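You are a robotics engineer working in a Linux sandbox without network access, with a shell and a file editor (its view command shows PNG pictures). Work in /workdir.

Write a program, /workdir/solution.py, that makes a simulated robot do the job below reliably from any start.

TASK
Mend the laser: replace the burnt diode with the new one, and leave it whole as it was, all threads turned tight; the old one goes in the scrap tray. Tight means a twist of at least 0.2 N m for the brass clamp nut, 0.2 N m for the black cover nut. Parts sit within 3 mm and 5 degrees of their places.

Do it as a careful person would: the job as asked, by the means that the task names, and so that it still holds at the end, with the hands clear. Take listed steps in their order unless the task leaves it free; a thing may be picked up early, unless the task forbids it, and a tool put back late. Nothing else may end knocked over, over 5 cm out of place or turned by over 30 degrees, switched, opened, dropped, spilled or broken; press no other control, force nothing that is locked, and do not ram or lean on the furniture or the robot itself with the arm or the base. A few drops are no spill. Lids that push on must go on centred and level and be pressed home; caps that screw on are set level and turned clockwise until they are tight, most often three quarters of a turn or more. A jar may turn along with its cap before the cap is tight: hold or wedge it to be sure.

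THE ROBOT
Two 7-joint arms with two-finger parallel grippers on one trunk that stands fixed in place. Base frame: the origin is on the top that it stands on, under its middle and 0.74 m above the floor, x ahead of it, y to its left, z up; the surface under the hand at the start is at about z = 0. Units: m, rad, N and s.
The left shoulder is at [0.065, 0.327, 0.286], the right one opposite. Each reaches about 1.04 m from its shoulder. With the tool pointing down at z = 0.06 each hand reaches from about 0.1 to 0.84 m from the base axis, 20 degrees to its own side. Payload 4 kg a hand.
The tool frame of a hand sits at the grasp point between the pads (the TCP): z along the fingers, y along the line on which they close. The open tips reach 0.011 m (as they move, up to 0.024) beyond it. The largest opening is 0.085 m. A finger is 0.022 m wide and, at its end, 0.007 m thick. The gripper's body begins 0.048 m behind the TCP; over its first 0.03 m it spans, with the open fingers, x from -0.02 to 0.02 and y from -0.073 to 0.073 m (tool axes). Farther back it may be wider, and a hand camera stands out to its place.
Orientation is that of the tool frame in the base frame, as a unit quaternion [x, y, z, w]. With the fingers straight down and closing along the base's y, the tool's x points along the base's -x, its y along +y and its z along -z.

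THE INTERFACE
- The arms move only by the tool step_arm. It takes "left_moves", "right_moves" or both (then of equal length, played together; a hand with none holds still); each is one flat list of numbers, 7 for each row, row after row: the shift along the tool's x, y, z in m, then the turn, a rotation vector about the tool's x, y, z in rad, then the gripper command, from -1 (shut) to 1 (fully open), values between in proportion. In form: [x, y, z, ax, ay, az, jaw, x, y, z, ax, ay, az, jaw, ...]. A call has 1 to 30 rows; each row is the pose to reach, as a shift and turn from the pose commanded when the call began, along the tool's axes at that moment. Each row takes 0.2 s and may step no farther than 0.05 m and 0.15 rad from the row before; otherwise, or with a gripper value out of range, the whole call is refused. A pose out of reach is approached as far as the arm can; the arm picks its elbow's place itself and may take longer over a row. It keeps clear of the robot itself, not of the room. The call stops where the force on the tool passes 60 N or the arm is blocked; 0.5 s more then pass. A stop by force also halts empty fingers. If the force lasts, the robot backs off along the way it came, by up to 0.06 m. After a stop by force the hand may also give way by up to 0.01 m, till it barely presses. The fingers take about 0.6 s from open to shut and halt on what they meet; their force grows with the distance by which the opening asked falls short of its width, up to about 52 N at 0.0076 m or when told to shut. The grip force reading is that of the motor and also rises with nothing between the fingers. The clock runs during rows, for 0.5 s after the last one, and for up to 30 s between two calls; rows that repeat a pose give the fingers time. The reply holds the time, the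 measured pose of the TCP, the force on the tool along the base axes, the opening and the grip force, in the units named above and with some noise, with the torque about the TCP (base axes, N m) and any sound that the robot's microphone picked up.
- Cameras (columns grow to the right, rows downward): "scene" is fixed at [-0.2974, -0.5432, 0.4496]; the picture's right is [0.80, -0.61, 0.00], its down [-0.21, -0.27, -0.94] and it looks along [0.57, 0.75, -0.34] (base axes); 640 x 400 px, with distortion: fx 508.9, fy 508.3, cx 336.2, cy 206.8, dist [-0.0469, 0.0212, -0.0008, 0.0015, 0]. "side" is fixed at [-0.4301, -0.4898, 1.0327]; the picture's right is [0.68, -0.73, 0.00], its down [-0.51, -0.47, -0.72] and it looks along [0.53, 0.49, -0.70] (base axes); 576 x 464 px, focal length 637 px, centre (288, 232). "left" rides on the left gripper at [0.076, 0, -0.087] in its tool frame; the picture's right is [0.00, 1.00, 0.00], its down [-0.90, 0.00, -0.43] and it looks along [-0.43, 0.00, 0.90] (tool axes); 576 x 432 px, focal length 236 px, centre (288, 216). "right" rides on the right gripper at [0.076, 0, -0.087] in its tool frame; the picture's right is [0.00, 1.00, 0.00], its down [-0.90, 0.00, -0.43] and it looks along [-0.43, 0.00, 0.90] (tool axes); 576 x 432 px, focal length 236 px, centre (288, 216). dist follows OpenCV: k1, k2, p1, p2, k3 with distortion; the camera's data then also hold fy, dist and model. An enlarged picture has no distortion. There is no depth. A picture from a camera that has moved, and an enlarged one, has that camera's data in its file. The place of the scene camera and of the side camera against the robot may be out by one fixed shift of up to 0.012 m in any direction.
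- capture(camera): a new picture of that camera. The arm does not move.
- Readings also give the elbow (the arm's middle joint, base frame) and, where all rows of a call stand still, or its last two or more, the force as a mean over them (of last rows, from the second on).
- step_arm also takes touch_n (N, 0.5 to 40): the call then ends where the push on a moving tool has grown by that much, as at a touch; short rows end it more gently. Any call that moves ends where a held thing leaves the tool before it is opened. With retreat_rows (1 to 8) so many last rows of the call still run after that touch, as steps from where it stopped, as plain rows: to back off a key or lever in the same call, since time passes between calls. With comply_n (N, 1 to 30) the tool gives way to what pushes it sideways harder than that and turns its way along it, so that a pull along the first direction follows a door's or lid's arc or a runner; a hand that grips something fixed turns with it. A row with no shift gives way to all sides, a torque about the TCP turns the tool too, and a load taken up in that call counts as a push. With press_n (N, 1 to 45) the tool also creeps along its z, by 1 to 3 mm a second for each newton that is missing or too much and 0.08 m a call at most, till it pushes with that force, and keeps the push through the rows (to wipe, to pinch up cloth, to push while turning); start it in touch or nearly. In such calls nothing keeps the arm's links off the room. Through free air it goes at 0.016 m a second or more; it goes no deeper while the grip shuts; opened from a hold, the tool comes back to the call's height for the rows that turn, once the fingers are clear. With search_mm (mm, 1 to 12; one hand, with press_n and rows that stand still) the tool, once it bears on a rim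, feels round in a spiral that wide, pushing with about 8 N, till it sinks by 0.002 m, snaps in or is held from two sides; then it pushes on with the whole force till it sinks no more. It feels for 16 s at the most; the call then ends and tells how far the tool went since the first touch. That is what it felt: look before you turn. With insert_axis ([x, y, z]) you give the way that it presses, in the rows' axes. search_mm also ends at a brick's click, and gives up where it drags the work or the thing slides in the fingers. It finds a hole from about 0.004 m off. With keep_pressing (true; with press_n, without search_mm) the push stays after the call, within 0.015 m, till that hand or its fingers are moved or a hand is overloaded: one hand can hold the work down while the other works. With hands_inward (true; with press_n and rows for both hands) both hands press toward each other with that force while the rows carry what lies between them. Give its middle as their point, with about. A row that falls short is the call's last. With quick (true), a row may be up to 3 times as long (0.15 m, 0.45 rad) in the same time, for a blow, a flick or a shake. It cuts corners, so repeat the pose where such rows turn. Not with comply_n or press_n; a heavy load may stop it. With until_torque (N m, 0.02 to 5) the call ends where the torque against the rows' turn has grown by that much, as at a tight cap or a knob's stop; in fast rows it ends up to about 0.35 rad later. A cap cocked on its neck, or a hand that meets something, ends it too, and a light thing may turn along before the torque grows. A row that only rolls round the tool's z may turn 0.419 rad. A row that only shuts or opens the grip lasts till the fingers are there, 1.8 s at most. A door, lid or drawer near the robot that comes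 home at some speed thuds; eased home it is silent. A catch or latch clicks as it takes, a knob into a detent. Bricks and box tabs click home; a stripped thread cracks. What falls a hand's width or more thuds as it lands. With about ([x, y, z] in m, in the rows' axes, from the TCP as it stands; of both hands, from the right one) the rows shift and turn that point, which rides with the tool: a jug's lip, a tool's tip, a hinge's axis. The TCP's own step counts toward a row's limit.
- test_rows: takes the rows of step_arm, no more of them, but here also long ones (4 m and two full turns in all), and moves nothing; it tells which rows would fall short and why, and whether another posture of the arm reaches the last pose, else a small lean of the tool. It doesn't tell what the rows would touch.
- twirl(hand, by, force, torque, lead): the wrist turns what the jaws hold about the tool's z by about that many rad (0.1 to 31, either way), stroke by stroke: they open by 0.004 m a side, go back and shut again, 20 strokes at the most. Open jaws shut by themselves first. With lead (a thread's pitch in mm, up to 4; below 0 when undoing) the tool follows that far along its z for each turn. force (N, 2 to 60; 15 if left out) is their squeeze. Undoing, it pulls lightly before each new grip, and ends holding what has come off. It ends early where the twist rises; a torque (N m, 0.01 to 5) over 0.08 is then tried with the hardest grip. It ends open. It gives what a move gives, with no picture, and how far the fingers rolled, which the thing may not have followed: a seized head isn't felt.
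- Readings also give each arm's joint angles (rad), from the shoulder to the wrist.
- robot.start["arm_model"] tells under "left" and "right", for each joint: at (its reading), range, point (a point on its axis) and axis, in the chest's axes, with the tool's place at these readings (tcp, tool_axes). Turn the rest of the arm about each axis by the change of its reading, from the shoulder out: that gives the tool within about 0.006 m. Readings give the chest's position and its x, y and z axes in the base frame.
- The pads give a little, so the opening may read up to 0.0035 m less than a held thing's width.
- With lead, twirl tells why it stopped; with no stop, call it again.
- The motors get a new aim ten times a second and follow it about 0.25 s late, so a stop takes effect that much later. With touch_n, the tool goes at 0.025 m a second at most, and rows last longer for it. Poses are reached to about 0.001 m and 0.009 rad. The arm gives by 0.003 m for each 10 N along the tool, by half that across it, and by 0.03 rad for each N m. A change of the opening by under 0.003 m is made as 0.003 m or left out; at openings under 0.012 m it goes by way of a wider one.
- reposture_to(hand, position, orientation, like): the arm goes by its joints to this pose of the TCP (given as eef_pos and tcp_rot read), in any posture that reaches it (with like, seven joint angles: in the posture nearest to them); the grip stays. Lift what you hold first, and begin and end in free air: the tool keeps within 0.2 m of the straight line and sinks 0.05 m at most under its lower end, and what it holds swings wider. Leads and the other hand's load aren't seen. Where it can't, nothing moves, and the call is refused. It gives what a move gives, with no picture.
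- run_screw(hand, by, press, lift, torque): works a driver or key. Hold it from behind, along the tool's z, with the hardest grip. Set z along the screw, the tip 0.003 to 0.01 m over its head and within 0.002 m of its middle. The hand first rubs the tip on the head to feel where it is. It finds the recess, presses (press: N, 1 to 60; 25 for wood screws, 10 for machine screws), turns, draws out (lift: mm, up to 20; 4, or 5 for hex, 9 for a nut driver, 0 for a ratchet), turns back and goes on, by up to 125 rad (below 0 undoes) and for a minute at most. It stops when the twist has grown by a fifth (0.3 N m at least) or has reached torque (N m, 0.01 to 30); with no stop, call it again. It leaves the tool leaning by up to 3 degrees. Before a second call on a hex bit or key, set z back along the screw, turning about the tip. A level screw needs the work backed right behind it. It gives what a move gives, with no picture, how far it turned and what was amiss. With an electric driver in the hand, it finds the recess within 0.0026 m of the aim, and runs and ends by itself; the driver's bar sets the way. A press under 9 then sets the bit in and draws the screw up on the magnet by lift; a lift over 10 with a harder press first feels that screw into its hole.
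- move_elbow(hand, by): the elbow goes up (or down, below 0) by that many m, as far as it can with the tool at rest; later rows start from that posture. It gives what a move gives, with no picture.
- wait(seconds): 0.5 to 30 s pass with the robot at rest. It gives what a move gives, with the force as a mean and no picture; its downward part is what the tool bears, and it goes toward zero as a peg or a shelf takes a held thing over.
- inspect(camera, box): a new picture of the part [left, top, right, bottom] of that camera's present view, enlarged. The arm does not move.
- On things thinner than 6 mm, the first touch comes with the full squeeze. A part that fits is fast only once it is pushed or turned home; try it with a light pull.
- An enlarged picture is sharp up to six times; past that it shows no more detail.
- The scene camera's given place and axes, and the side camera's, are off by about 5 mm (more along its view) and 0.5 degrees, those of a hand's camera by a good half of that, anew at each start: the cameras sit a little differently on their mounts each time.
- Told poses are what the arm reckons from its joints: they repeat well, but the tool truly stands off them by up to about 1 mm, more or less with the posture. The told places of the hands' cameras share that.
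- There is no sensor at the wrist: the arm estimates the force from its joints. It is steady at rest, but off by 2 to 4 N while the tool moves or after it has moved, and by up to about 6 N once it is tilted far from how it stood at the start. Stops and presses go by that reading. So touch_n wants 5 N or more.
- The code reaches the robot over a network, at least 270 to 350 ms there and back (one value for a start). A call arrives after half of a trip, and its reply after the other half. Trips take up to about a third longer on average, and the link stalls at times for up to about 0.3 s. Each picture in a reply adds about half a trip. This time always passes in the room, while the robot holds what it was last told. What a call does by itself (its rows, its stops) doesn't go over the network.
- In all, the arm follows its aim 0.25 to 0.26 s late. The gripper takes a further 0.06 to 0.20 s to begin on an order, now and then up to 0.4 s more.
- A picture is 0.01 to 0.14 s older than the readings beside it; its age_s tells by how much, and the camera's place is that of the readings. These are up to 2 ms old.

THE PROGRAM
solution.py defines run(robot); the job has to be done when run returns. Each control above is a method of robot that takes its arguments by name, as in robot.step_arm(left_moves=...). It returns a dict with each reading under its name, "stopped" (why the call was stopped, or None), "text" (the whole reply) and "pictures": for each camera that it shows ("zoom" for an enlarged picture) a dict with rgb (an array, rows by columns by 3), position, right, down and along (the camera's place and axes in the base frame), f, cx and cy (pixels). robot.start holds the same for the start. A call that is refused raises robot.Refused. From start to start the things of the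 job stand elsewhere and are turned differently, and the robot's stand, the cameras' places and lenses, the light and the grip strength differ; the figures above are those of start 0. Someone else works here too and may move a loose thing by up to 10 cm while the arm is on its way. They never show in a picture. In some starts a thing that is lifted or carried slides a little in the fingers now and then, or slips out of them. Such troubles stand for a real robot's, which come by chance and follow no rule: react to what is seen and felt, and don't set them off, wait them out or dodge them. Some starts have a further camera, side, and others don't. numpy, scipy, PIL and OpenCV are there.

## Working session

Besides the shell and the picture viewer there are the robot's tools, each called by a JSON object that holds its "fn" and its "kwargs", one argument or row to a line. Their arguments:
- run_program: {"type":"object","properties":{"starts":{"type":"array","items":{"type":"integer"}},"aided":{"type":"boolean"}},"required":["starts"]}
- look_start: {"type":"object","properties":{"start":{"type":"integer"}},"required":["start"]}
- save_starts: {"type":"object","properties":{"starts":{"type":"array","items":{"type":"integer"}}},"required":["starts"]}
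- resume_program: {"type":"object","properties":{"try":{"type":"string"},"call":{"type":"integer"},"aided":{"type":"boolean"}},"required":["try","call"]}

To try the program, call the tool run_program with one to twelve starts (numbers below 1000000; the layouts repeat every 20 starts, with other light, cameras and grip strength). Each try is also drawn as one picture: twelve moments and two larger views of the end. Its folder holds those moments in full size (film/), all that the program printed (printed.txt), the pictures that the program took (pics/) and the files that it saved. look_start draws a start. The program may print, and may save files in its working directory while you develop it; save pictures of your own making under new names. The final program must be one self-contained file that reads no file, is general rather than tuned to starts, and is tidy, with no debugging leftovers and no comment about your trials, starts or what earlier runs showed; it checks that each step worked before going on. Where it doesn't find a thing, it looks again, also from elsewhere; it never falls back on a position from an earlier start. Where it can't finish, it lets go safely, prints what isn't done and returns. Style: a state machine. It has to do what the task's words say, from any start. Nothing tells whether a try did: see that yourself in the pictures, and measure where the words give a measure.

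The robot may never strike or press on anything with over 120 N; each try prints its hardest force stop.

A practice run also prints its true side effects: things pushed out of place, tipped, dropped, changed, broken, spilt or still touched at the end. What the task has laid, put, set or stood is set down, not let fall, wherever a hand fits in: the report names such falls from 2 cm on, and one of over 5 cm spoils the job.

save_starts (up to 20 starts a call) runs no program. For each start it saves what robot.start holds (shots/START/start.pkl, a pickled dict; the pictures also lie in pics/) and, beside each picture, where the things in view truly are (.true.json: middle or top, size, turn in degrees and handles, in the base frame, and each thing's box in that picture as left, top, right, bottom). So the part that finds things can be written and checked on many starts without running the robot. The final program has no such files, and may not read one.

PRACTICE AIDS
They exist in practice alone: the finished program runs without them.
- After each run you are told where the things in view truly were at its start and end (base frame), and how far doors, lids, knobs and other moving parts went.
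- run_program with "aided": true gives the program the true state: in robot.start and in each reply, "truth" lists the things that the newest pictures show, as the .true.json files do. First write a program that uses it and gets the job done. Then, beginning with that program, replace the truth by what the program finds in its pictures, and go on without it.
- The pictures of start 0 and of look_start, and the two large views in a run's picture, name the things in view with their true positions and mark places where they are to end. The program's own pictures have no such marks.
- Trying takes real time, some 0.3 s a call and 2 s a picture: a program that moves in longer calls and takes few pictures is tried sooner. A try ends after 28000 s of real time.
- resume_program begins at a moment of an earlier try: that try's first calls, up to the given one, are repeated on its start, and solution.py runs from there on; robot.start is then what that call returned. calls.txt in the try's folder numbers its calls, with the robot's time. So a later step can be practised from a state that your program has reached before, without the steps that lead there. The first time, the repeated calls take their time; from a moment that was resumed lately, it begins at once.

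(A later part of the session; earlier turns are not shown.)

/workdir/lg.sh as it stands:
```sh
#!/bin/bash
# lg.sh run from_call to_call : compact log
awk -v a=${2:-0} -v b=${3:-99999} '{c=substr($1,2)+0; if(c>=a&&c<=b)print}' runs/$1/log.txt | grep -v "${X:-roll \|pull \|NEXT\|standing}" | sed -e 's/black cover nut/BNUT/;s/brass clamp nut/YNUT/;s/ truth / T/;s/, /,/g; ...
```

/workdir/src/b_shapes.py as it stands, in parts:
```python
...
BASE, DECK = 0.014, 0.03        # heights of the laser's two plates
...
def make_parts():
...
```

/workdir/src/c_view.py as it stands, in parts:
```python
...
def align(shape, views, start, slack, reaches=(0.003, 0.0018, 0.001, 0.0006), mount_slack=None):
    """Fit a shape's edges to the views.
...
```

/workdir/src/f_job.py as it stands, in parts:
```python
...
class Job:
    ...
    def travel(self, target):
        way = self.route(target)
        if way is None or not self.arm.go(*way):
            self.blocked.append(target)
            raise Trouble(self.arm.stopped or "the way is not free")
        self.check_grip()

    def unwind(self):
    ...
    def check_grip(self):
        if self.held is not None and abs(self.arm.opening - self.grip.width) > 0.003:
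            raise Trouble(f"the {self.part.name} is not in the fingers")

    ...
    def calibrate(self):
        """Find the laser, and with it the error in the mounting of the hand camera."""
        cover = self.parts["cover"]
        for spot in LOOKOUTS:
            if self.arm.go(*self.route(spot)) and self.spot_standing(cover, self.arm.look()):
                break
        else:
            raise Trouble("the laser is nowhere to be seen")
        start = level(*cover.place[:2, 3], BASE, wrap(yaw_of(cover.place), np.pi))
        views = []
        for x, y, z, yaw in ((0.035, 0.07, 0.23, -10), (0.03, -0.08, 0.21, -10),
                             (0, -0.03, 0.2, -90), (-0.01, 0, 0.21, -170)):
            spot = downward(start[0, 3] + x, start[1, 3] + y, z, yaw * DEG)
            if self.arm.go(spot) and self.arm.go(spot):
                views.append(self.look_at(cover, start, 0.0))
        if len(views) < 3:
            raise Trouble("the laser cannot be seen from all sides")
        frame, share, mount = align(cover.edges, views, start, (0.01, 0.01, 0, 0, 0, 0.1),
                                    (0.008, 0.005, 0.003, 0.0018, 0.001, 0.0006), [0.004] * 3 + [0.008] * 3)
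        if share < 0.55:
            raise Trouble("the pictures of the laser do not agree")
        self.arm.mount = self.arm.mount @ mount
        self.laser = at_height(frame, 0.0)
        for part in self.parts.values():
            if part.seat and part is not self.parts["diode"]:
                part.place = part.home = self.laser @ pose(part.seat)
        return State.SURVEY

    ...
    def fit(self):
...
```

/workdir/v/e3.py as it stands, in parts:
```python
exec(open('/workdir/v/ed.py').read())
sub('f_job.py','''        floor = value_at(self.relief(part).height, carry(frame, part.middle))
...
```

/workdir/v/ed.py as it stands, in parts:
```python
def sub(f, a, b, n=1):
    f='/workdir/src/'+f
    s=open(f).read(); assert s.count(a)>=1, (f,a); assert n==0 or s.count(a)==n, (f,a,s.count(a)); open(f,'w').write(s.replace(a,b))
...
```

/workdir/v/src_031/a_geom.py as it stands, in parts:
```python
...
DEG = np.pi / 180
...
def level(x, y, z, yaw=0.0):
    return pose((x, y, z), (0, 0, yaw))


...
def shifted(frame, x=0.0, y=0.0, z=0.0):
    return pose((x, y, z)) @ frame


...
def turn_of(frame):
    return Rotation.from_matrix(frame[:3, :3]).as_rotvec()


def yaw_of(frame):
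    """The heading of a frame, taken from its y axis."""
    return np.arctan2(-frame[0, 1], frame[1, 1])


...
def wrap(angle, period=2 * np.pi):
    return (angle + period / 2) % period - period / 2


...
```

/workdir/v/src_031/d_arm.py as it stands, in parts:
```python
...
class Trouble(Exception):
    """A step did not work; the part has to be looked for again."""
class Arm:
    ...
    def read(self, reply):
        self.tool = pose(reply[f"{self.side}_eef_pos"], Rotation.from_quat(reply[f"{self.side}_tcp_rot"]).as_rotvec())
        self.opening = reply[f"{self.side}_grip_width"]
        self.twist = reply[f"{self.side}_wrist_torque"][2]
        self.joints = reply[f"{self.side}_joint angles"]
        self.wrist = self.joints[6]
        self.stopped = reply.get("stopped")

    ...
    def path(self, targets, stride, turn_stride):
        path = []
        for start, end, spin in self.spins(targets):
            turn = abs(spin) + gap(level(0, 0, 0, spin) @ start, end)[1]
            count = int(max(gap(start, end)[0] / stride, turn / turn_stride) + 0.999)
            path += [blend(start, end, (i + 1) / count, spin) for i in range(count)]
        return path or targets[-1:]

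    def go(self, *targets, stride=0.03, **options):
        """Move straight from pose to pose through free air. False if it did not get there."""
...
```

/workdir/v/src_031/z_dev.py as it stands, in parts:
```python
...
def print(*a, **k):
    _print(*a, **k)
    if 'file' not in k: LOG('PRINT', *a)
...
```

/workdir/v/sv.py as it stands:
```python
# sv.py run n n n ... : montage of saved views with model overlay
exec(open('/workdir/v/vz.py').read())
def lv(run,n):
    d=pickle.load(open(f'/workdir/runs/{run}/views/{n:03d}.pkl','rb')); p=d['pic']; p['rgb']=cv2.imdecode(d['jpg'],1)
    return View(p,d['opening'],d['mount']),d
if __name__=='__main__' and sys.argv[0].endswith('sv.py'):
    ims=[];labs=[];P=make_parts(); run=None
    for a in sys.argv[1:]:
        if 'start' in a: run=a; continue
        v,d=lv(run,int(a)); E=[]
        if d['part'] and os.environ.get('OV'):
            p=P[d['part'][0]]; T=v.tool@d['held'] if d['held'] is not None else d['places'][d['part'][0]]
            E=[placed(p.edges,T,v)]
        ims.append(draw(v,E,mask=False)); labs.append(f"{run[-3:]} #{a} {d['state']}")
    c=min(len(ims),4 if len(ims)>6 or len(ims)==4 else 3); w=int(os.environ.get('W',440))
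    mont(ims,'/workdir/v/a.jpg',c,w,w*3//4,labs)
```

```bash
cd /workdir && sed -n 262,296p src/f_job.py; cat v/vz.py; ./lg.sh 033_start202 0 40; cat src/e_bench.py
```

```text
        self.held = None

    def leave(self):
        """Let go of the part and back off."""
        self.release()
        self.arm.must_go(shifted(self.arm.aim, z=0.035), stride=0.01)

    def put(self, about=0.0, span=np.pi):
        """The tool's pose for setting the held part down at the origin, with a lean
        within `span` of an angle, and whether the part then lies right."""
        _, tool = best_put(self.part, self.held, self.grip.width, LEANS[np.abs(LEANS - about) < span])
        return tool, self.part.disorder((tool @ self.held)[2, :3]) < 0.3

    def set_down(self, frame, tool):
        """Set the held part down on a frame under the hand. False if something is in the way."""
        arm = self.arm
        hover = 0.015 + 0.3 * self.part.radius
        arrived = arm.go(shifted(frame @ tool, z=hover), stride=0.015)
        seen = self.measure_held()
        tool, right = self.put(lean_of(tool), 16 * DEG)
        target = frame @ tool
        if not (arrived and arm.go(shifted(target, z=hover))):
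            return False
        arm.go(shifted(target, z=0.004), stride=0.004, touch_n=10)
        self.check_grip()
        if arm.sink(target, 0.007) > 0.006:
            return False
        self.check_grip()
        self.sure = seen and right and abs(lean_of(tool)) < 0.65
        self.leave()
        return True

    # ---- nuts

    def regrip_nut(self, point, angle):
import sys,pickle,json,glob,os
for f in sorted(glob.glob('/workdir/src/[a-y]_*.py')): exec(compile(open(f).read(),f,'exec'))
sys.path.insert(0,'/workdir')
from mont import mont
np.set_printoptions(precision=4,suppress=True,linewidth=160)
def tool_of(p,q):
    T=np.eye(4); T[:3,:3]=Rotation.from_quat(q).as_matrix(); T[:3,3]=p; return T
def draw(view,edges_list,mask=True):
    im=cv2.cvtColor(view.rgb.astype(np.uint8),cv2.COLOR_RGB2BGR).copy()
    if mask:
        cs,_=cv2.findContours(view.clear,cv2.RETR_LIST,cv2.CHAIN_APPROX_SIMPLE); cv2.drawContours(im,cs,-1,(255,0,255),1)
    for e in edges_list:
        for u in view.project(e[:,:3]):
            if np.abs(u).max()<3000: cv2.circle(im,(int(u[0]*16),int(u[1]*16)),18,(0,255,0),-1,cv2.LINE_AA,4)
    return im
def placed(shape,T,view): return moved(T,shape(carry(inverse(T),view.camera[:3,3])))
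CAM=np.eye(4); CAM[:3]=np.array([[0,-0.90283,-0.43,0.0762],[1,0,0,0],[0,-0.43,0.90283,-0.0867]])
def load(png,w=0.085,mount=np.eye(4)):
    d=json.load(open(png[:-4]+'.json')); d['rgb']=cv2.cvtColor(cv2.imread(png),cv2.COLOR_BGR2RGB)
    C=np.eye(4); C[:3]=np.column_stack([d[k] for k in("right","down","along","position")])
    return View(d,w,mount)
def rect(view,T,half=(0.06,0.06),cell=0.0002,grid=0.01):
    xs=np.arange(half[0],-half[0],-cell); ys=np.arange(half[1],-half[1],-cell)
    P=np.stack(np.broadcast_arrays(xs[:,None],ys[None],0.),-1)
    im=cv2.cvtColor(view.plan(carry(T,P),cell)[0].astype(np.uint8),cv2.COLOR_RGB2BGR)
    for g in np.arange(-0.2,0.2,grid):
        for h in np.arange(-0.2,0.2,grid):
            cv2.circle(im,(round((half[1]-h)/cell),round((half[0]-g)/cell)),3 if abs(g)+abs(h)<1e-6 else 1,(255,0,255),-1)
    return im
def mkview(d,w,mount=np.eye(4)):
    C=np.eye(4); C[:3]=np.column_stack([d[k] for k in("right","down","along","position")])
    return View(d,w,mount)
[0 0] CLEAR  (375.2,26.3,312.1|t180.0) w 0.0852
[4 11]   left [-1.105,0.674,1.785,1.401,-0.684,1.834,-1.449] [0.168,0.575,0.611] [-0.1099,0.6997,0.3802]
[4 11] CALIBRATE  (375.1,25.7,360.4|t179.9) w 0.0852
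[7 13]   see#2 red cover (215.8,218.8,10.8|y0.2 t0.4)  [0.97] T[0.21,0.22,0.07] -90.0 0
[19 33]   laser (215.0,219.3,0.0|t0.0) mount [ 0.7561 -0.0001 -2.6379] [-0.0872  0.0408  0.0986] 0.64 T[0.21,0.22,0.07] -90.0 0
[19 33] SURVEY  (206.0,218.6,210.2|y-170.0 t179.8) w 0.0852
[22 40]   see#8 scrap tray (155.3,20.7,-0.2|y50.4 t0.6)  [1.0] T[0.149,0.021,0.013] -130.0 0
[23 40]   see#9 new diode (353.6,17.6,7.4|y-91.9 t0.2)  [0.8] T[0.347,0.018,0.008] 178.0 0
[25 48] FIND BNUT (439.3,-271.0,360.0|y-30.1 t179.9) w 0.0852
[28 54]   see#11 BNUT (209.9,147.4,103.1|t0.2) off(-5.1,-3.9,0.1|t0.2) [0.93] T[0.21,0.152,0.11] -90.0 0
[28 54] GRASP BNUT (214.8,151.6,192.9|y-89.8 t179.8) w 0.0852
[29 54]   grip (209.9,147.3,131.5|y-90.0 t180.0) lean -0 w 0.0256 o 0.0350 mountable True put 0.00 0.1s
[33 59]   see#12 BNUT (210.0,147.0,102.9|t0.4) off(-5.0,-4.3,-0.1|t0.4) [0.9] T[0.21,0.152,0.11] -90.0 0
[37 66] LIFT BNUT (210.0,147.1,131.7|y-89.8 t179.8) w 0.026
[38 68]     stop row 5 the force on the tool changed by as much as was asked; [0.21,0.1472,0.1326] w 0.026 [-0.1,-1.6,1.0] [-0.08,0.33,0.01]
[38 68] PRINT lift: the BNUT is stuck
[40 71]     stop row 3 the force on the tool changed by as much as was asked; [0.2101,0.147,0.1326] w 0.026 [-1.2,0.0,-0.1] [0.02,0.1,0.1]


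# ------------------------------------------------------------------- bench
# A layer is a square map of the bench, with rows along y and columns along x.

CELL = 0.005
PLAN = grid(0.4, -0.1, 0.0, 0.55, CELL)
RELIEF_SIZE = 1101
LEVELS = (0.0, 0.025, 0.07, 0.095, 0.15, 0.22, 0.4)     # heights by which things on it are sorted


def cells_of(layer, points):
    cell = CELL * (len(PLAN) - 1) / (len(layer) - 1)
    return np.clip(np.round((points[..., :2] - PLAN[0, 0, :2]) / cell).astype(np.int32), 0, len(layer) - 1)


def value_at(layer, points):
    cells = cells_of(layer, points)
    return layer[cells[..., 1], cells[..., 0]]


def reshaped(mask, operation, rows, columns=None):
    """A mask after one of OpenCV's morphological operations, with a box of that many cells."""
    return cv2.morphologyEx(mask.astype(np.uint8), operation, np.ones((rows, columns or rows), np.uint8)) > 0


def mask_of(points, margin):
    """The cells of the plan within a margin of what these points span."""
    rim = (cv2.convexHull(points[:, :2].astype(np.float32)) + circle(margin, 0, count=12)[:, :2]).reshape(-1, 2)
    mask = np.zeros(PLAN.shape[:2], np.uint8)
    return cv2.fillConvexPoly(mask, cv2.convexHull(cells_of(mask, rim)), 1) > 0


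def crowding(mask, points):
    """For each cell of the plan, a cost for these points, set there, being on the mask or near it."""
    middle = len(PLAN) // 2
    reach = min(int(np.abs(points[:, :2]).max() / CELL) + 6, middle)
    window = slice(middle - reach, middle + reach + 1)
    stencil = sum(cost * mask_of(points + PLAN[middle, middle], margin)
                  for margin, cost in ((0.01, 2.5), (0.024, 0.002)))
    return cv2.filter2D(mask.astype(np.float32), -1, stencil[window, window].astype(np.float32))


def too_near_or_far(wrist):
    """Whether the arm is sure not to get its wrist to these points."""
    reach = np.linalg.norm(wrist[..., :2] - SHOULDER, axis=-1)
    return (np.hypot(reach, wrist[..., 2] - 0.286) < 0.25) | (reach > 0.72)


class Bench:
    """Where the bench top is bare, as seen from above, and what rises behind it."""

    def __init__(self):
        self.bare = np.zeros(PLAN.shape[:2], bool)
        self.taken = np.zeros(PLAN.shape[:2], bool)
        self.backdrop = np.zeros(PLAN.shape[:2])

    def add(self, view):
        """Note the bare cells in a picture. Gives those that it shows covered."""
        rgb, seen = view.plan(PLAN, CELL)
        bare = cv2.medianBlur(teal(rgb).astype(np.float32), 3) > 0.5
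        self.bare |= seen & bare
        return reshaped(seen, cv2.MORPH_ERODE, 7) & ~bare

    def open_top(self):
        """The cells where a loose thing can lie: not on the leaflet, and not off the bench."""
        return reshaped(self.bare, cv2.MORPH_CLOSE, 33) & ((self.backdrop < 0.01) | self.bare)

    def raise_backdrop(self, start):
        """Work out the heights of the leaflet, which leans back beyond x = start, and of the wall."""
        top = reshaped(self.bare, cv2.MORPH_OPEN, 5)
        rows = top.any(axis=1)
        back = np.percentile(np.where(top, PLAN[..., 0], 0).max(axis=1)[rows], 90)
        leaflet = ~self.bare & (PLAN[..., 0] > start)
        leaflet |= reshaped(leaflet & (PLAN[..., 0] > start + 0.1), cv2.MORPH_CLOSE, 1, 21)
        leaflet = reshaped(reshaped(leaflet, cv2.MORPH_OPEN, 25), cv2.MORPH_DILATE, 3)
        leaflet &= reshaped(np.broadcast_to(rows[:, None], top.shape), cv2.MORPH_ERODE, 7)
        slope = cv2.dilate(1.4 * CELL * (np.cumsum(leaflet, axis=1) - 1), np.ones((13, 1), np.uint8))
        self.backdrop = np.where(PLAN[..., 0] > back, 1.0, np.clip(slope, 0, 0.27) * leaflet)

    def brushes(self, points, poses):
        """The most of these points that are in the backdrop at any of the poses, and that are close to it."""
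        swept = np.array([carry(frame, points) for frame in poses])
        return tuple((value_at(layer, swept) > swept[..., 2]).sum(axis=1).max()
                     for layer in (self.backdrop, cv2.dilate(self.backdrop, np.ones((7, 7), np.uint8))))

    def spot(self, part, hull, tools, others, avoid=()):
        """A level frame on the bare top with room for these points of a part and for the hand at
        each of these poses, or None. Frames much like those in `avoid` are left out."""
        heights = np.maximum(self.backdrop, LEVELS[1] * (self.taken | ~self.bare))
        for other in others:
            for block in other.blocks:
                block = carry(other.place, block)
                top = block[:, 2].max() if other.is_tall else LEVELS[1]
                heights = np.maximum(heights, top * mask_of(block, 0.003))
            spare = mask_of(other.place[None, :3, 3], other.spare * (1 if part.is_tall else 0.4))
            heights = np.maximum(heights, LEVELS[1] * spare)
        base = np.linalg.norm(PLAN[..., :2] - ((0.32, -0.6) if part.is_tall else (0.33, -0.12)), axis=2)
        base += 1000 * (PLAN[..., 0] < 0.15)
        hand = np.vstack([carry(tool, hand_points(part.width, part.opening)) for tool in tools])
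        best, least = None, 5.0
        for yaw in np.arange(4) * 90 * DEG:
            turn = level(0, 0, 0, yaw)
            cost = base + 0.04 * abs(wrap(yaw_of(turn @ tools[0]) + 90 * DEG))
            for frame in avoid:
                cost += 1000 * mask_of(frame[None, :3, 3], 0.05) * (gap(frame, turn)[1] < 0.1)
            for floor, ceiling in zip(LEVELS, LEVELS[1:]):
                cost += crowding(heights > floor, carry(turn, np.vstack([hull, hand[hand[:, 2] < ceiling + 0.005]])))
            for tool in tools:
                wrist = PLAN + np.minimum(carry(turn @ tool, WRIST), (1, 1, 0.34))
                cost += 1000 * reshaped(too_near_or_far(wrist), cv2.MORPH_DILATE, 9)
            if cost.min() < least:
                best, least = level(*PLAN[np.unravel_index(cost.argmin(), cost.shape)], yaw), cost.min()
        return best


class Relief:
    """How high things stand on the bench, by the millimetre."""

    def __init__(self, blocks, backdrop):
        self.blocks = blocks
        self.height = np.zeros((RELIEF_SIZE, RELIEF_SIZE), np.float32)
        for block in sorted(blocks, key=lambda block: block[:, 2].max()):
            cv2.fillConvexPoly(self.height, cv2.convexHull(cells_of(self.height, block)), float(block[:, 2].max()))
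        self.raise_to(cv2.resize(backdrop.astype(np.float32), self.height.shape))

    def raise_to(self, layer):
        self.height = np.maximum(self.height, layer)
        self.widened = cv2.dilate(self.height, cv2.getStructuringElement(cv2.MORPH_ELLIPSE, (5, 5)))

    def add_clutter(self, part, view):
        """Add whatever else a picture shows on the bench next to a part."""
        view = copy.copy(view)
        view.clear = view.clear.copy()
        for block in self.blocks + [carry(part.place, part.middle + corners(*np.outer(part.half + 0.003, (-1, 1))))]:
            if block[:, 2].max() < view.eye[2] - 0.03:
                view.hide(block)
        view.clear = reshaped(view.clear, cv2.MORPH_ERODE, 9).astype(np.uint8)
        points = grid(*carry(part.place, part.middle)[:2], 0.007, 0.05, 0.001)
        rgb, seen = view.plan(points, 0.001)
        taken = reshaped(seen & (cv2.medianBlur(teal(rgb).astype(np.float32), 5) < 0.3), cv2.MORPH_OPEN, 3)
        layer = np.zeros_like(self.height)
        layer[tuple(cells_of(layer, points[taken]).T[::-1])] = 0.02
        self.raise_to(layer)

    def clash(self, points):
        """A cost for these points being in things, or only just clear of them."""
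        deep = np.count_nonzero(value_at(self.height, points) > points[:, 2])
        near = np.count_nonzero(value_at(self.widened, points) > points[:, 2] - 0.0008)
        return 3.5 * (deep > 0) + np.sqrt(deep) / 2 + np.sqrt(near) / 6

    def shows(self, part, frame, eye):
        """Whether most of a part at that pose is in sight from a point."""
        points = carry(frame, inside(part.face))
        points[:, 2] = points[:, 2].max()
        ways = (eye - points) / np.linalg.norm(eye - points, axis=1, keepdims=True)
        rays = points[:, None] + ways[:, None] * np.arange(0.008, 0.14, 0.003)[:, None]
        return (value_at(self.height, rays) < rays[..., 2]).all(axis=1).mean() > 0.8


# ------------------------------------------------------------------- grips

Grip = namedtuple("Grip", "tool held width opening")
LEANS = np.arange(-35, 55.1, 0.5) * DEG     # at which the hand stays clear of the bench


def best_put(part, held, width, leans=LEANS):
    """The best way to set a held part down: its cost, and the tool's pose
    in a level frame that is on the bench under the part and headed like the tool."""
    up = np.column_stack([np.sin(leans), 0 * leans, -np.cos(leans)])
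    sole = (carry(held, part.hull) @ up.T).min(axis=0)
    tips = (corners((-0.011, 0.011), (0,), (tip_of(width),)) @ up.T).min(axis=0) - 0.0005
    cost = part.disorder(up @ held[:3, :3]) + np.maximum(sole - tips, 0) / 0.012 + np.abs(leans) / (200 * DEG)
    best = cost.argmin()
    tool = downward(0, 0, -min(sole[best], tips[best]), 0, leans[best])
    return cost[best], shifted(tool, *-carry(tool @ held, part.middle)[:2])


def odd_grips(part):
    """All the grips on a part's pinches, with a cost for each being unsure."""
    for place, pinch, width in part.pinches():
        frame = place @ pinch
        slope, yaw, point = np.arcsin(np.clip(frame[2, 1], -1, 1)), yaw_of(frame), frame[:3, 3]
        if abs(slope) > 0.8:
            continue
        squared = pose(point, -slope * np.array([np.cos(yaw), np.sin(yaw), 0])) @ pose(-point) @ place
        base = (0.15 + 2 * abs(slope) + abs(wrap(yaw + 90 * DEG)) / 15
                + np.linalg.norm(pinch[:3, 3] - part.middle) / 0.04 + 0.3 * (width > 0.03))
        for lean, aside, (depth, shallow) in itertools.product(
                np.array([0, 12, -12, 25, -24, 36, -35, 46, 55]) * DEG, (0, -0.0045, 0.0045, -0.008, 0.008),
                ((0.0065, 0.0), (0.0035, 0.1), (0.001, 0.5))):
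            tool = downward(*point, yaw, lean) @ pose((-aside, 0, depth - tip_of(width)))
            if not too_near_or_far(carry(tool, WRIST)):
                yield base + shallow + (aside / 0.013) ** 2 + abs(lean) / 3, tool, inverse(tool) @ squared, width


def grips_on(part, relief, to_mount, failed):
    """Ways to take a loose part, the best first: clear of other things, and such that
    it can be mounted or set down right. Those like a failed one come late."""
    def clash(grip):
        doubt = sum(gap(grip.tool, other)[0] < 0.006 and gap(grip.tool, other)[1] < 0.3 for other in failed)
        return relief.clash(carry(grip.tool, hand_points(grip.width, grip.opening))) + 1.5 * doubt

    usual = []
    if tilt_of(part.place) < 0.1:
        usual = [Grip(place @ grip, inverse(grip), part.width, part.opening) for place, grip in part.usual_grips()]
    yield from (grip for grip in usual
                if clash(grip) == 0 and relief.shows(part, part.place, (grip.tool @ CAMERA)[:3, 3]))
    rated = [(clash(grip), grip) for grip in usual]
    for cost, tool, held, width in odd_grips(part):
        if not (to_mount and part.can_mount(held)):
            cost += 0.8 * to_mount + best_put(part, held, width)[0]
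        for room, narrow in ((0.009, 0.0), (0.004, 0.4)):
            grip = Grip(tool, held, width, width + room)
            rated.append((cost + narrow + clash(grip), grip))
    offered = []
    for _, grip in sorted(rated, key=lambda pair: pair[0])[:1500]:
        if all(np.abs(grip.tool - other)[:3, :3].max() > 0.1 for other in offered):
            offered.append(grip.tool)
            yield grip
```

```bash
cd /workdir && ls runs | tail -50 | tr '\n' ' '; ls runs/033_start202/views | head -12; python3 v/sv.py 033_start202 1 2 3 4 5 6 7 8
```

```text
029_start4 029_start7 030_start21 030_start23 030_start24 030_start26 030_start27 030_start31 030_start32 030_start33 030_start35 030_start36 030_start37 030_start38 031_start40 031_start41 031_start42 031_start43 031_start45 031_start46 031_start47 031_start48 031_start49 031_start50 031_start54 031_start59 032_start1100 032_start1101 032_start1102 032_start1103 032_start1104 032_start1105 032_start1106 032_start1107 032_start1108 032_start1109 032_start1110 032_start1111 033_start202 033_start203 033_start206 033_start207 033_start212 033_start213 033_start214 033_start215 033_start216 033_start217 033_start218 033_start219 001.pkl
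002.pkl
003.pkl
004.pkl
005.pkl
006.pkl
007.pkl
008.pkl
009.pkl
010.pkl
011.pkl
012.pkl
```

View /workdir/v/a.jpg

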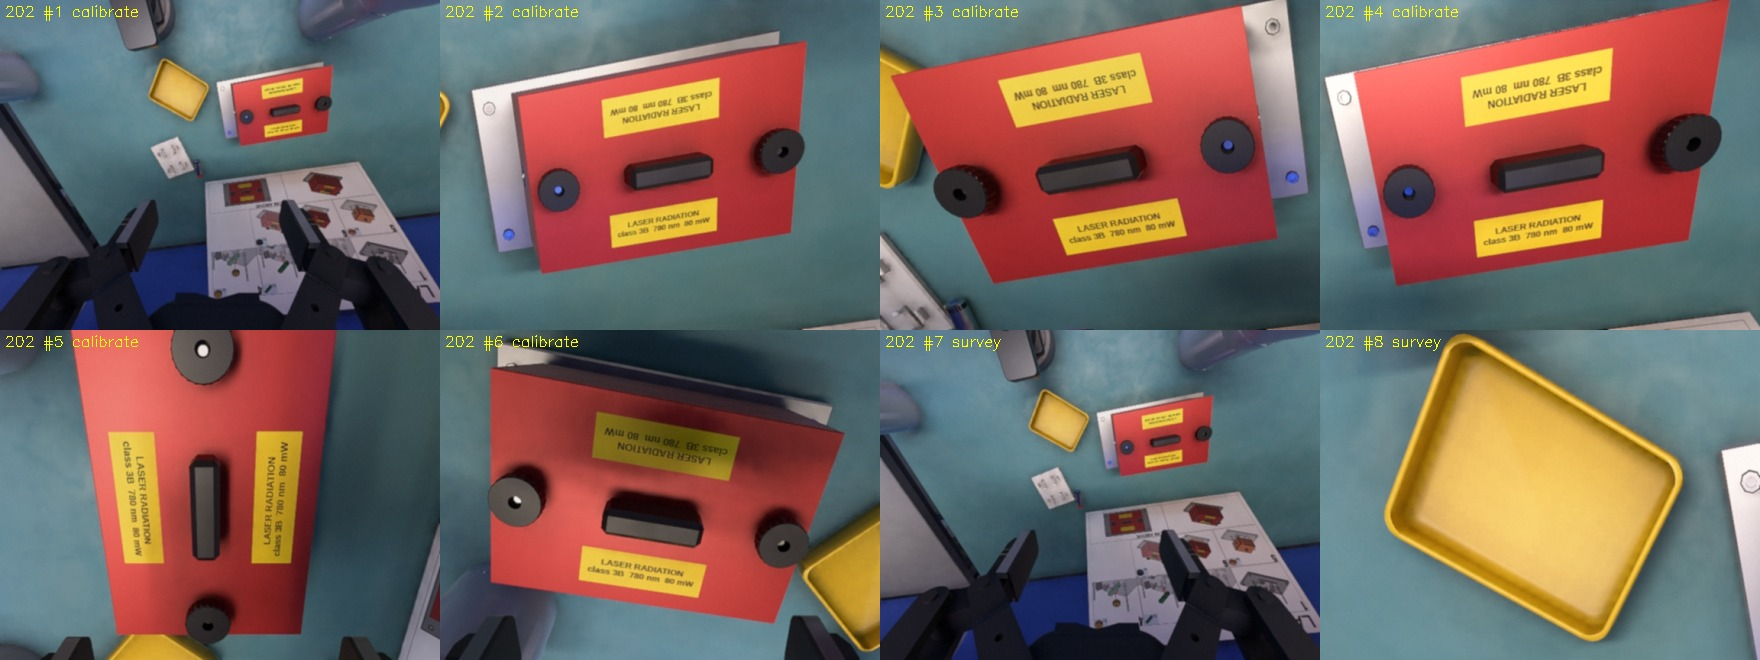

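```bash
cd /workdir && cat > v/t20.py <<'E'
exec(open('/workdir/v/sv.py').read().split("if __name__")[0])
import time,re
from multiprocessing import Pool
def one(run):
    P=make_parts(); cover=P['cover']
    vs=[]
    for n in range(1,16):
        v,d=lv(run,n)
        if d['state']!='calibrate': break
        vs.append((v,d))
    place=vs[-1][1]['places']['cover']; views=[v for v,d in vs[-4:]]
    start=level(*place[:2,3],BASE,wrap(yaw_of(place),np.pi))
    out=[]
    t=time.process_time()
    for x,y in ((0,0),(0.005,0),(-0.005,0),(0,0.005),(0,-0.005)):
        f,s,m=align(cover.edges,views,shifted(start,x,y),(0.01,0.01,0,0,0,0.1),(0.008,0.005,0.003,0.0018,0.001,0.0006),[0.004]*3+[0.008]*3)
        out.append((s,f,m))
    b=max(out,key=lambda o:o[0])
    return f"{run} "+' '.join(f"{s:.2f}({(f[0,3]-b[1][0,3])*1000:.1f},{(f[1,3]-b[1][1,3])*1000:.1f})" for s,f,m in out)+f" best {b[1][:2,3]*1000} m {(b[2][:3,3]*1000).round(1)} {(turn_of(b[2])/DEG).round(2)} {time.process_time()-t:.1f}s"
runs=[r for r in sorted(os.listdir('runs')) if r[:3] in('030','031','033') and os.path.exists(f'runs/{r}/views')]
with Pool(4) as p:
    for l in p.map(one,runs): print(l)
E
nproc; python3 v/t20.py
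```

```text
2
030_start21 0.95(0.0,0.0) 0.95(-0.0,-0.0) 0.95(0.0,-0.0) 0.95(0.0,-0.0) 0.95(0.0,0.0) best [210.0876 170.308 ] m [ 0.9 -0.  -5. ] [-0.34 -0.2   0.09] 0.9s
030_start23 0.92(0.0,0.0) 0.91(0.0,0.0) 0.92(-0.0,0.0) 0.92(-0.0,0.0) 0.92(0.0,0.0) best [159.9784 170.2374] m [1.6 0.7 2.4] [-0.02  0.12 -0.07] 0.6s
030_start24 0.92(-0.0,0.0) 0.62(5.1,-0.9) 0.92(-0.0,0.0) 0.93(-0.0,0.0) 0.93(0.0,0.0) best [159.7139 170.1123] m [-2.1 -2.7  0. ] [-0.14  0.27  0.22] 0.6s
030_start26 0.88(0.0,0.0) 0.88(-0.0,-0.0) 0.53(-5.5,1.2) 0.88(-0.0,-0.0) 0.60(-6.4,-4.9) best [160.6832 119.731 ] m [ 2.2  1.8 -0.5] [-0.45  0.25  0.16] 0.8s
030_start27 0.92(-0.0,-0.0) 0.62(4.8,-0.8) 0.92(-0.0,-0.0) 0.92(-0.0,-0.0) 0.92(0.0,0.0) best [209.6404 220.1943] m [-0.1 -1.2 -5.2] [-0.07  0.11  0.08] 0.7s
030_start31 0.90(-0.0,0.0) 0.63(4.8,-0.7) 0.90(0.0,0.0) 0.90(-0.0,0.0) 0.90(-0.0,0.0) best [309.7757 170.1663] m [-0.2 -2.  -4.2] [-0.29  0.05 -0.39] 0.6s
030_start32 0.88(0.0,0.0) 0.88(-0.0,0.0) 0.88(0.0,-0.0) 0.88(0.0,-0.0) 0.88(0.0,0.0) best [310.1791 169.8007] m [ 0.6  0.  -7.4] [-0.4   0.19  0.12] 0.9s
030_start33 0.94(0.0,0.0) 0.94(-0.0,0.0) 0.57(-4.7,5.5) 0.94(0.0,0.0) 0.94(0.0,0.0) best [210.276  169.9159] m [-5.2  2.4 -1.9] [-0.28  0.17 -0.11] 0.7s
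030_start35 0.92(0.0,0.0) 0.92(0.0,0.0) 0.92(-0.0,0.0) 0.92(0.0,0.0) 0.92(0.0,0.0) best [260.5534 119.0983] m [-2.   2.  -6.7] [0.08 0.16 0.14] 0.7s
030_start36 0.92(0.0,0.0) 0.92(0.0,0.0) 0.59(-5.4,0.9) 0.92(0.0,0.0) 0.92(-0.0,0.0) best [309.8732  70.1167] m [1.9 0.1 6.9] [-0.23  0.25  0.12] 0.8s
030_start37 0.94(0.0,0.0) 0.61(5.2,-0.9) 0.94(-0.0,0.0) 0.94(-0.0,0.0) 0.94(-0.0,0.0) best [260.2108 219.8662] m [ 1.5  0.5 -3.1] [ 0.19 -0.01  0.17] 0.6s
030_start38 0.92(0.0,0.0) 0.92(-0.0,-0.0) 0.59(-5.4,0.9) 0.92(0.0,-0.0) 0.92(-0.0,-0.0) best [309.6944 170.0478] m [ 0.6  1.9 -1. ] [-0.1   0.08  0.21] 0.7s
031_start40 0.94(0.0,0.0) 0.94(-0.0,0.0) 0.94(-0.0,0.0) 0.94(-0.0,-0.0) 0.94(-0.0,-0.0) best [208.852  119.9788] m [ 1.4  0.4 -0.7] [-0.19  0.08  0.06] 0.7s
031_start41 0.92(0.0,0.0) 0.91(-0.0,0.0) 0.92(-0.0,0.0) 0.91(-0.0,-0.0) 0.92(0.0,-0.0) best [209.7485 169.769 ] m [ 0.4 -1.1 -2.9] [-0.14 -0.12  0.34] 0.7s
031_start42 0.92(-0.0,0.0) 0.92(-0.0,-0.0) 0.59(-5.5,1.0) 0.93(-0.0,0.0) 0.93(0.0,0.0) best [209.5424 219.9798] m [-2.3 -0.6  2.5] [-0.28 -0.04 -0.07] 0.6s
031_start43 0.94(0.0,-0.0) 0.62(5.2,-0.9) 0.94(0.0,0.0) 0.94(0.0,0.0) 0.94(0.0,-0.0) best [159.5362 169.8283] m [-1.2 -1.1 -1.6] [ 0.1  -0.32 -0.04] 0.7s
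031_start45 0.94(0.0,0.0) 0.64(5.3,-0.9) 0.94(-0.0,-0.0) 0.94(0.0,-0.0) 0.94(0.0,0.0) best [259.5753 119.7566] m [-1.2 -2.  -1.1] [ 0.    0.31 -0.14] 0.7s
031_start46 0.93(-0.0,0.0) 0.93(0.0,0.0) 0.93(-0.0,0.0) 0.93(-0.0,0.0) 0.93(-0.0,0.0) best [160.5722 120.3139] m [ 2.3  0.5 -3.2] [-0.32 -0.04  0.06] 0.7s
031_start47 0.92(0.0,0.0) 0.92(0.0,0.0) 0.46(-5.4,-0.9) 0.92(0.0,0.0) 0.92(0.0,-0.0) best [210.2237 220.114 ] m [ 1.1  0.5 -6.7] [-0.17  0.02  0.15] 0.7s
031_start48 0.90(0.0,0.0) 0.90(0.0,0.0) 0.55(-5.5,1.0) 0.90(0.0,0.0) 0.90(0.0,0.0) best [210.021  170.0932] m [-0.1  1.8  3.6] [0.12 0.01 0.13] 0.8s
031_start49 0.97(0.0,0.0) 0.60(3.6,-7.1) 0.97(-0.0,-0.0) 0.97(0.0,-0.0) 0.97(-0.0,-0.0) best [310.1313 169.5115] m [ 1.6 -2.5 -3.8] [-0.28  0.43  0.19] 0.7s
031_start50 0.91(-0.0,0.0) 0.90(-0.0,0.0) 0.91(-0.0,0.0) 0.91(-0.0,-0.0) 0.91(0.0,0.0) best [259.3195 119.9431] m [-0.3 -2.3 -0.9] [-0.55  0.    0.03] 0.8s
031_start54 0.92(-0.0,0.0) 0.92(0.0,0.0) 0.92(-0.0,0.0) 0.92(-0.0,0.0) 0.92(-0.0,0.0) best [259.241  120.4482] m [ 2.5 -0.1 -1.8] [-0.05  0.08  0.01] 0.7s
031_start59 0.89(0.0,-0.0) 0.61(3.7,-0.6) 0.89(-0.0,0.0) 0.89(0.0,0.0) 0.89(0.0,0.0) best [259.9721 170.1528] m [ 0.2 -1.7  0.1] [-0.09 -0.06  0.38] 0.6s
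033_start202 0.64(5.1,-0.9) 0.57(8.4,-1.5) 0.90(0.0,0.0) 0.58(5.8,-1.1) 0.59(5.8,-1.1) best [209.8749 220.2824] m [ 0.4 -4.5 -4.8] [-0.02  0.11  0.11] 0.7s
033_start203 0.93(0.0,0.0) 0.93(-0.0,0.0) 0.93(-0.0,0.0) 0.93(-0.0,0.0) 0.93(-0.0,0.0) best [159.8729 170.0526] m [ 0.1 -1.2 -0.7] [-0.26 -0.23 -0.09] 0.6s
033_start206 0.88(0.0,0.0) 0.38(9.6,-0.3) 0.87(-0.0,0.0) 0.87(-0.0,0.0) 0.87(-0.0,0.0) best [160.6741 120.9552] m [-0.1  0.5 -0.8] [ 0.14 -0.27  0.07] 0.7s
033_start207 0.93(0.0,0.0) 0.93(0.0,0.0) 0.93(-0.0,-0.0) 0.93(0.0,-0.0) 0.93(-0.0,-0.0) best [210.2718 219.9082] m [-1.1  2.2 -7.8] [-0.14 -0.22  0.01] 0.9s
033_start212 0.92(0.0,-0.0) 0.92(0.0,0.0) 0.59(-5.5,0.9) 0.93(0.0,0.0) 0.92(0.0,0.0) best [309.6315 170.0543] m [0.8 0.4 4.2] [-0.25  0.07  0.1 ] 0.6s
033_start213 0.93(0.0,0.0) 0.93(-0.0,0.0) 0.62(-5.4,1.0) 0.93(-0.0,-0.0) 0.93(-0.0,0.0) best [209.3476 170.545 ] m [-1.   2.6 -3.4] [-0.4   0.34  0.07] 0.6s
033_start214 0.95(0.0,-0.0) 0.95(0.0,-0.0) 0.60(-5.5,1.0) 0.95(0.0,0.0) 0.94(0.0,-0.0) best [259.9779 120.2736] m [ 0.1  2.3 -0.6] [-0.14 -0.11  0.34] 0.7s
033_start215 0.88(0.0,-0.0) 0.88(0.0,-0.0) 0.88(-0.0,-0.0) 0.88(0.0,0.0) 0.88(0.0,-0.0) best [260.2371 120.4759] m [-2.  -1.9  3.5] [ 0.01 -0.1  -0.06] 0.8s
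033_start216 0.91(0.0,0.0) 0.36(8.5,-0.3) 0.90(0.0,-0.0) 0.91(0.0,-0.0) 0.91(0.0,-0.0) best [309.7746  69.0724] m [ 0.7  0.2 -0.9] [0.26 0.13 0.16] 0.6s
033_start217 0.86(0.0,0.0) 0.86(0.0,0.0) 0.86(0.0,0.0) 0.86(-0.0,0.0) 0.86(-0.0,0.0) best [260.307  220.8778] m [-0.9 -1.  -2.3] [-0.58  0.14  0.11] 0.8s
033_start218 0.92(0.0,0.0) 0.92(0.0,0.0) 0.59(-5.5,1.0) 0.92(0.0,0.0) 0.92(-0.0,0.0) best [310.2306 170.0958] m [-1.1  4.4 -6.9] [-0.22 -0.13 -0.29] 0.7s
033_start219 0.95(-0.0,-0.0) 0.95(-0.0,-0.0) 0.95(-0.0,-0.0) 0.95(0.0,0.0) 0.95(-0.0,-0.0) best [259.8452 170.4614] m [2.1 1.6 0.6] [ 0.11 -0.29  0.07] 0.6s
```

```bash
cd /workdir && cp -r src v/src_033 && python3 - <<'E'
exec(open('/workdir/v/ed.py').read())
sub('f_job.py','''        frame, share, mount = align(cover.edges, views, start, (0.01, 0.01, 0, 0, 0, 0.1),
                                    (0.008, 0.005, 0.003, 0.0018, 0.001, 0.0006), [0.004] * 3 + [0.008] * 3)
        if share < 0.55:
''','''        fits = [align(cover.edges, views, shifted(start, x, y), (0.01, 0.01, 0, 0, 0, 0.1),
                      (0.008, 0.005, 0.003, 0.0018, 0.001, 0.0006), [0.004] * 3 + [0.008] * 3)
                for x in np.linspace(-0.008, 0.008, 5) for y in (-0.005, 0, 0.005)]
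        frame, share, mount = max(fits, key=lambda fit: fit[1])
        if share < 0.72:
''')
sub('f_job.py','''        if way is None or not self.arm.go(*way):
            self.blocked.append(target)
            raise Trouble(self.arm.stopped or "the way is not free")
        self.check_grip()
''','''        arrived = way is not None and self.arm.go(*way)
        self.check_grip()
        if not arrived:
            self.blocked.append(target)
            raise Trouble(self.arm.stopped or "the way is not free")
''')
s=open('src/d_arm.py').read(); open('src/d_arm.py','w').write(s.rstrip('\n')+'\n')
E
grep -n "PRINT\|stop " runs/033_start219/log.txt | cut -c1-220 | head -20; echo; grep -n "PRINT" runs/033_start213/log.txt | cut -c1-200
```

```text
159:[373 715]     stop row 5 the held thing left the tool; the commanded pose is no [0.2789, 0.1819, 0.081] w 0.0 [0.2, 1.0, -1.3] [-0.11, 0.07, 0.06]
160:[373 715] PRINT lift: the burnt diode is not in the fingers
187:[430 809]     stop row 9 the held thing left the tool; the commanded pose is no [0.2589, 0.0082, 0.1633] w 0.0 [0.6, 1.3, 0.9] [-0.29, 0.17, -0.09]
188:[430 809] PRINT fit: stopped in row 9 (right hand): the held thing left the tool; the commanded pose is now the measured one
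217:[505 963]     stop row 16 the held thing left the tool; the commanded pose is n [0.2781, 0.1817, 0.0879] w 0.0 [0.1, 2.1, -0.9] [-0.28, 0.01, -0.12]
218:[505 963] PRINT fit: something is in the way of the new diode
224:[521 983] PRINT grasp: the new diode is out of reach
230:[537 1006] PRINT grasp: the new diode is out of reach
236:[553 1029] PRINT grasp: the new diode is out of reach
242:[569 1052] PRINT grasp: the new diode is out of reach
248:[585 1074] PRINT grasp: the new diode is out of reach
254:[601 1098] PRINT grasp: the new diode is out of reach
260:[617 1120] PRINT grasp: the new diode is out of reach
266:[633 1143] PRINT grasp: the new diode is out of reach
272:[649 1166] PRINT grasp: the new diode is out of reach
278:[665 1188] PRINT grasp: the new diode is out of reach
284:[681 1211] PRINT grasp: the new diode is out of reach
290:[697 1233] PRINT grasp: the new diode is out of reach
296:[713 1257] PRINT grasp: the new diode is out of reach
297:[716 1265] PRINT not done: put on the new diode

149:[358 688] PRINT park: the clamp bar cannot be set down here
470:[1022 1675] PRINT check: the black cover nut does not sit right
617:[1395 2328] PRINT the laser is mended
618:[1395 2328] PRINT time 2328.1 calls 1395 pics 105 cpu 45
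```

```bash
cd /workdir && ./lg.sh 033_start219 490 540; echo; ./lg.sh 033_start213 330 400; echo;  ./lg.sh 033_start213 1010 1060
```

```text
[494 941]   see#69 new diode (588.5,-100.9,7.5|y1.1 t0.1)  [0.94] T[0.588,-0.101,0.008] -89.0 15
[499 948] LIFT new diode (588.4,-105.7,28.9|y-88.8 t154.8) w 0.0155
[500 951] FIT new diode (588.1,-105.7,68.7|y-88.7 t154.9) w 0.0152
[503 958]   held#70 new diode change(0.4,-0.1,0.7|t0.9) vs nominal(0.4,-0.0,0.3|t0.9) [0.91] w 0.0152
[505 963]     stop row 16 the held thing left the tool; the commanded pose is n [0.2781,0.1817,0.0879] w 0.0 [0.1,2.1,-0.9] [-0.28,0.01,-0.12]
[505 963] PRINT fit: something is in the way of the new diode
[507 967] FIND new diode (278.3,181.6,165.4|y-89.9 t154.6) w 0.0
[515 970]   locate#[72] new diode (278.3,186.9,41.8|y-0.1 t5.5) up [-0.   0.1  1. ] mid [278.3 186.9  41.8] max 0.91 1.3s T[0.278,0.186,0.042] -90.0 15
[521 983]   locate#[77,78] new diode (278.5,186.6,41.2|y0.2 t1.4) up [-0.   -0.02  1.  ] mid [278.5 186.6  41.2] max 0.93 3.2s T[0.278,0.186,0.042] -90.0 15
[521 983] GRASP new diode (278.2,186.7,159.8|y-9.8 t179.8) w 0.0
[521 983] PRINT grasp: the new diode is out of reach
[523 989] FIND new diode (277.9,187.6,165.2|y-9.9 t179.7) w 0.0
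[531 993]   locate#[80] new diode (278.2,187.0,42.8|y0.2 t1.3) up [0.   0.02 1.  ] mid [278.2 187.   42.8] max 0.91 1.3s T[0.278,0.186,0.042] -90.0 15
[537 1006]   locate#[85,86] new diode (278.5,186.7,41.7|y0.2 t0.8) up [-0.   -0.01  1.  ] mid [278.5 186.7  41.7] max 0.93 3.1s T[0.278,0.186,0.042] -90.0 15
[537 1006] GRASP new diode (278.9,185.9,159.6|y-10.1 t179.8) w 0.0
[537 1006] PRINT grasp: the new diode is out of reach
[539 1012] FIND new diode (278.0,187.2,165.0|y-10.2 t179.8) w 0.0

[333 648]   sink -1.3 lateral [0.1879 0.2121] [-2.5,-1.4,3.5]
[335 651]   set_down (380.0,-40.0,0.0|y-90.0 t0.0) True sure True tool (380.0,-39.9,62.9|y-90.0 t179.9) place (380.1,-39.9,-1.1|y-89.8 t0.0) q [0.442,0.679,-0.433,1.874,0
[335 651] CHECK YNUT (380.0,-39.9,62.9|y-90.0 t179.9) w 0.0354
[336 651]   see#30 YNUT (379.8,-38.6,-0.2|y-89.8 t0.0)  [0.97] T[0.38,-0.04,0.008] -44.0 0
[336 651] FIND clamp bar (380.0,-39.9,62.9|y-90.0 t179.9) w 0.0354
[339 658]   see#31 clamp bar (198.3,186.5,50.3|y-0.2 t0.0) off(-0.0,-0.0,0.3|y-0.2 t0.0) [0.9] T[0.202,0.186,0.055] -90.0 0
[339 658] GRASP clamp bar (201.7,186.7,159.1|y-0.1 t180.0) w 0.0354
[340 658]   grip (188.5,186.6,76.0|y-0.2 t180.0) lean -0 w 0.0157 o 0.0230 mountable True put 0.00 0.0s
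[344 663]   see#32 clamp bar (198.5,186.5,50.3|y-0.2 t0.2) off(0.2,-0.0,0.3|y-0.2 t0.2) [0.94] T[0.202,0.186,0.055] -90.0 0
[348 670] LIFT clamp bar (188.9,186.9,76.5|y-0.2 t179.5) w 0.016
[349 672] PARK clamp bar (188.2,186.6,105.7|y-0.2 t179.6) w 0.016
[353 680]   held#33 clamp bar change(5.9,-0.2,-0.5|y0.7 t26.3) vs nominal(5.5,-0.2,-1.2|y0.7 t26.2) [0.32,0.33,0.4,0.41,0.44,0.45,0.39,0.4] w 0.016
[355 685]     stop row 6 the force on the tool changed by as much as was asked; [0.3251,-0.1702,0.0438] w 0.016 [-2.3,-2.0,1.0] [0.15,-0.25,-0.09]
[358 688]   sink 6.8 lateral [ 0.1708 -0.2267] [-2.2,-0.5,2.5]
[358 688]   set_down (325.0,-180.0,0.0|y-90.0 t0.0) False sure True tool (325.3,-170.4,42.9|y-90.1 t164.1) place (198.7,186.5,50.0|y-0.2 t0.0) q [-0.168,0.625,-0.59,2.391
[358 688] PRINT park: the clamp bar cannot be set down here
[359 690] PARK clamp bar (325.5,-170.4,42.9|y-90.1 t164.1) w 0.016
[363 698]   held#34 clamp bar change(0.7,-0.1,6.3|y-0.7 t13.6) vs nominal(3.4,-0.3,4.8|y0.1 t39.8) [0.72,0.73,0.64,0.68,0.73,0.71,0.75,0.75] w 0.016
[370 708]   sink 0.8 lateral [ 0.2282 -0.0842] [-3.2,-2.1,3.6]
[372 711]   set_down (330.0,25.0,0.0|y-90.0 t0.0) True sure False tool (330.4,23.3,61.2|y-90.1 t138.4) place (330.3,28.1,2.3|y-89.9 t1.7) q [-0.014,0.874,-0.721,2.307,0.5
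[372 711] FIND clamp bar (330.4,23.3,61.2|y-90.1 t138.4) w 0.0235
[380 716]   locate#[36] clamp bar (329.1,25.7,-12.1|y-90.0 t8.9) up [ 0.15 -0.05  0.99] mid [329.4  23.4  -7.2] max 0.96 1.4s T[0.33,0.026,0.005] -180.0 0
[386 729]   locate#[41,42] clamp bar (330.7,29.3,0.6|y-89.9 t1.6) up [-0.01  0.03  1.  ] mid [330.6  26.3   5. ] max 0.97 3.6s T[0.33,0.026,0.005] -180.0 0
[386 729] GRASP clamp bar (329.8,23.5,160.1|y-9.6 t179.8) w 0.0235
[387 729]   grip (330.7,39.2,26.0|y-90.0 t180.0) lean -0 w 0.0157 o 0.0230 mountable True put 0.00 0.1s
[391 743]   see#43 clamp bar (329.8,30.0,0.1|y-90.1 t0.0)  [1.0] T[0.33,0.026,0.005] -180.0 0
[395 749] LIFT clamp bar (330.0,40.1,26.4|y-90.3 t179.8) w 0.016
[396 752] PARK clamp bar (330.0,39.6,66.4|y-90.4 t179.9) w 0.016
[400 758]   held#44 clamp bar change(0.0,-0.3,1.3|y-0.1 t0.0) vs nominal(0.2,-0.3,0.8|y-0.1 t0.0) [0.97] w 0.0156

[1011 1664]   steady -0.125
[1020 1674]   steady -0.085
[1020 1674]   TURN_TIGHT 0.368
[1021 1675] CHECK BNUT (209.3,238.6,167.7|y63.5 t179.8) w 0.0354
[1022 1675]   see#88 BNUT (209.4,236.7,105.1|y64.2 t0.3) off(-0.3,-2.3,2.1|y64.2 t0.3) [0.81] T[0.21,0.238,0.11] -97.0 0
[1022 1675] PRINT check: the BNUT does not sit right
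[1024 1678] FIND BNUT (209.5,238.6,167.2|y63.4 t179.9) w 0.0354
[1032 1684]   locate#[90] BNUT (209.6,239.1,104.3|t0.9) up [0.   0.02 1.  ] mid [209.6 239.  111.8] max 1.0 0.8s T[0.21,0.238,0.11] -97.0 0
[1038 1696]   locate#[95,96] BNUT (210.0,238.1,102.3|y86.0 t3.2) up [-0.03 -0.05  1.  ] mid [209.7 238.3 109.8] max 1.0 2.0s T[0.21,0.238,0.11] -97.0 0
[1038 1696] GRASP BNUT (210.2,239.1,194.5|y-10.0 t179.7) w 0.0354
[1039 1696]   grip (209.5,238.3,131.5|y-90.0 t180.0) lean -0 w 0.0256 o 0.0350 mountable True put 0.00 0.0s
[1043 1704]   see#97 BNUT (209.4,239.2,103.4|y86.0 t0.4) off(-0.2,0.3,0.4|y86.0 t0.4) [1.0] T[0.21,0.238,0.11] -97.0 0
[1048 1712] LOOSEN BNUT (210.1,238.9,132.0|y-89.8 t179.9) w 0.0255
```

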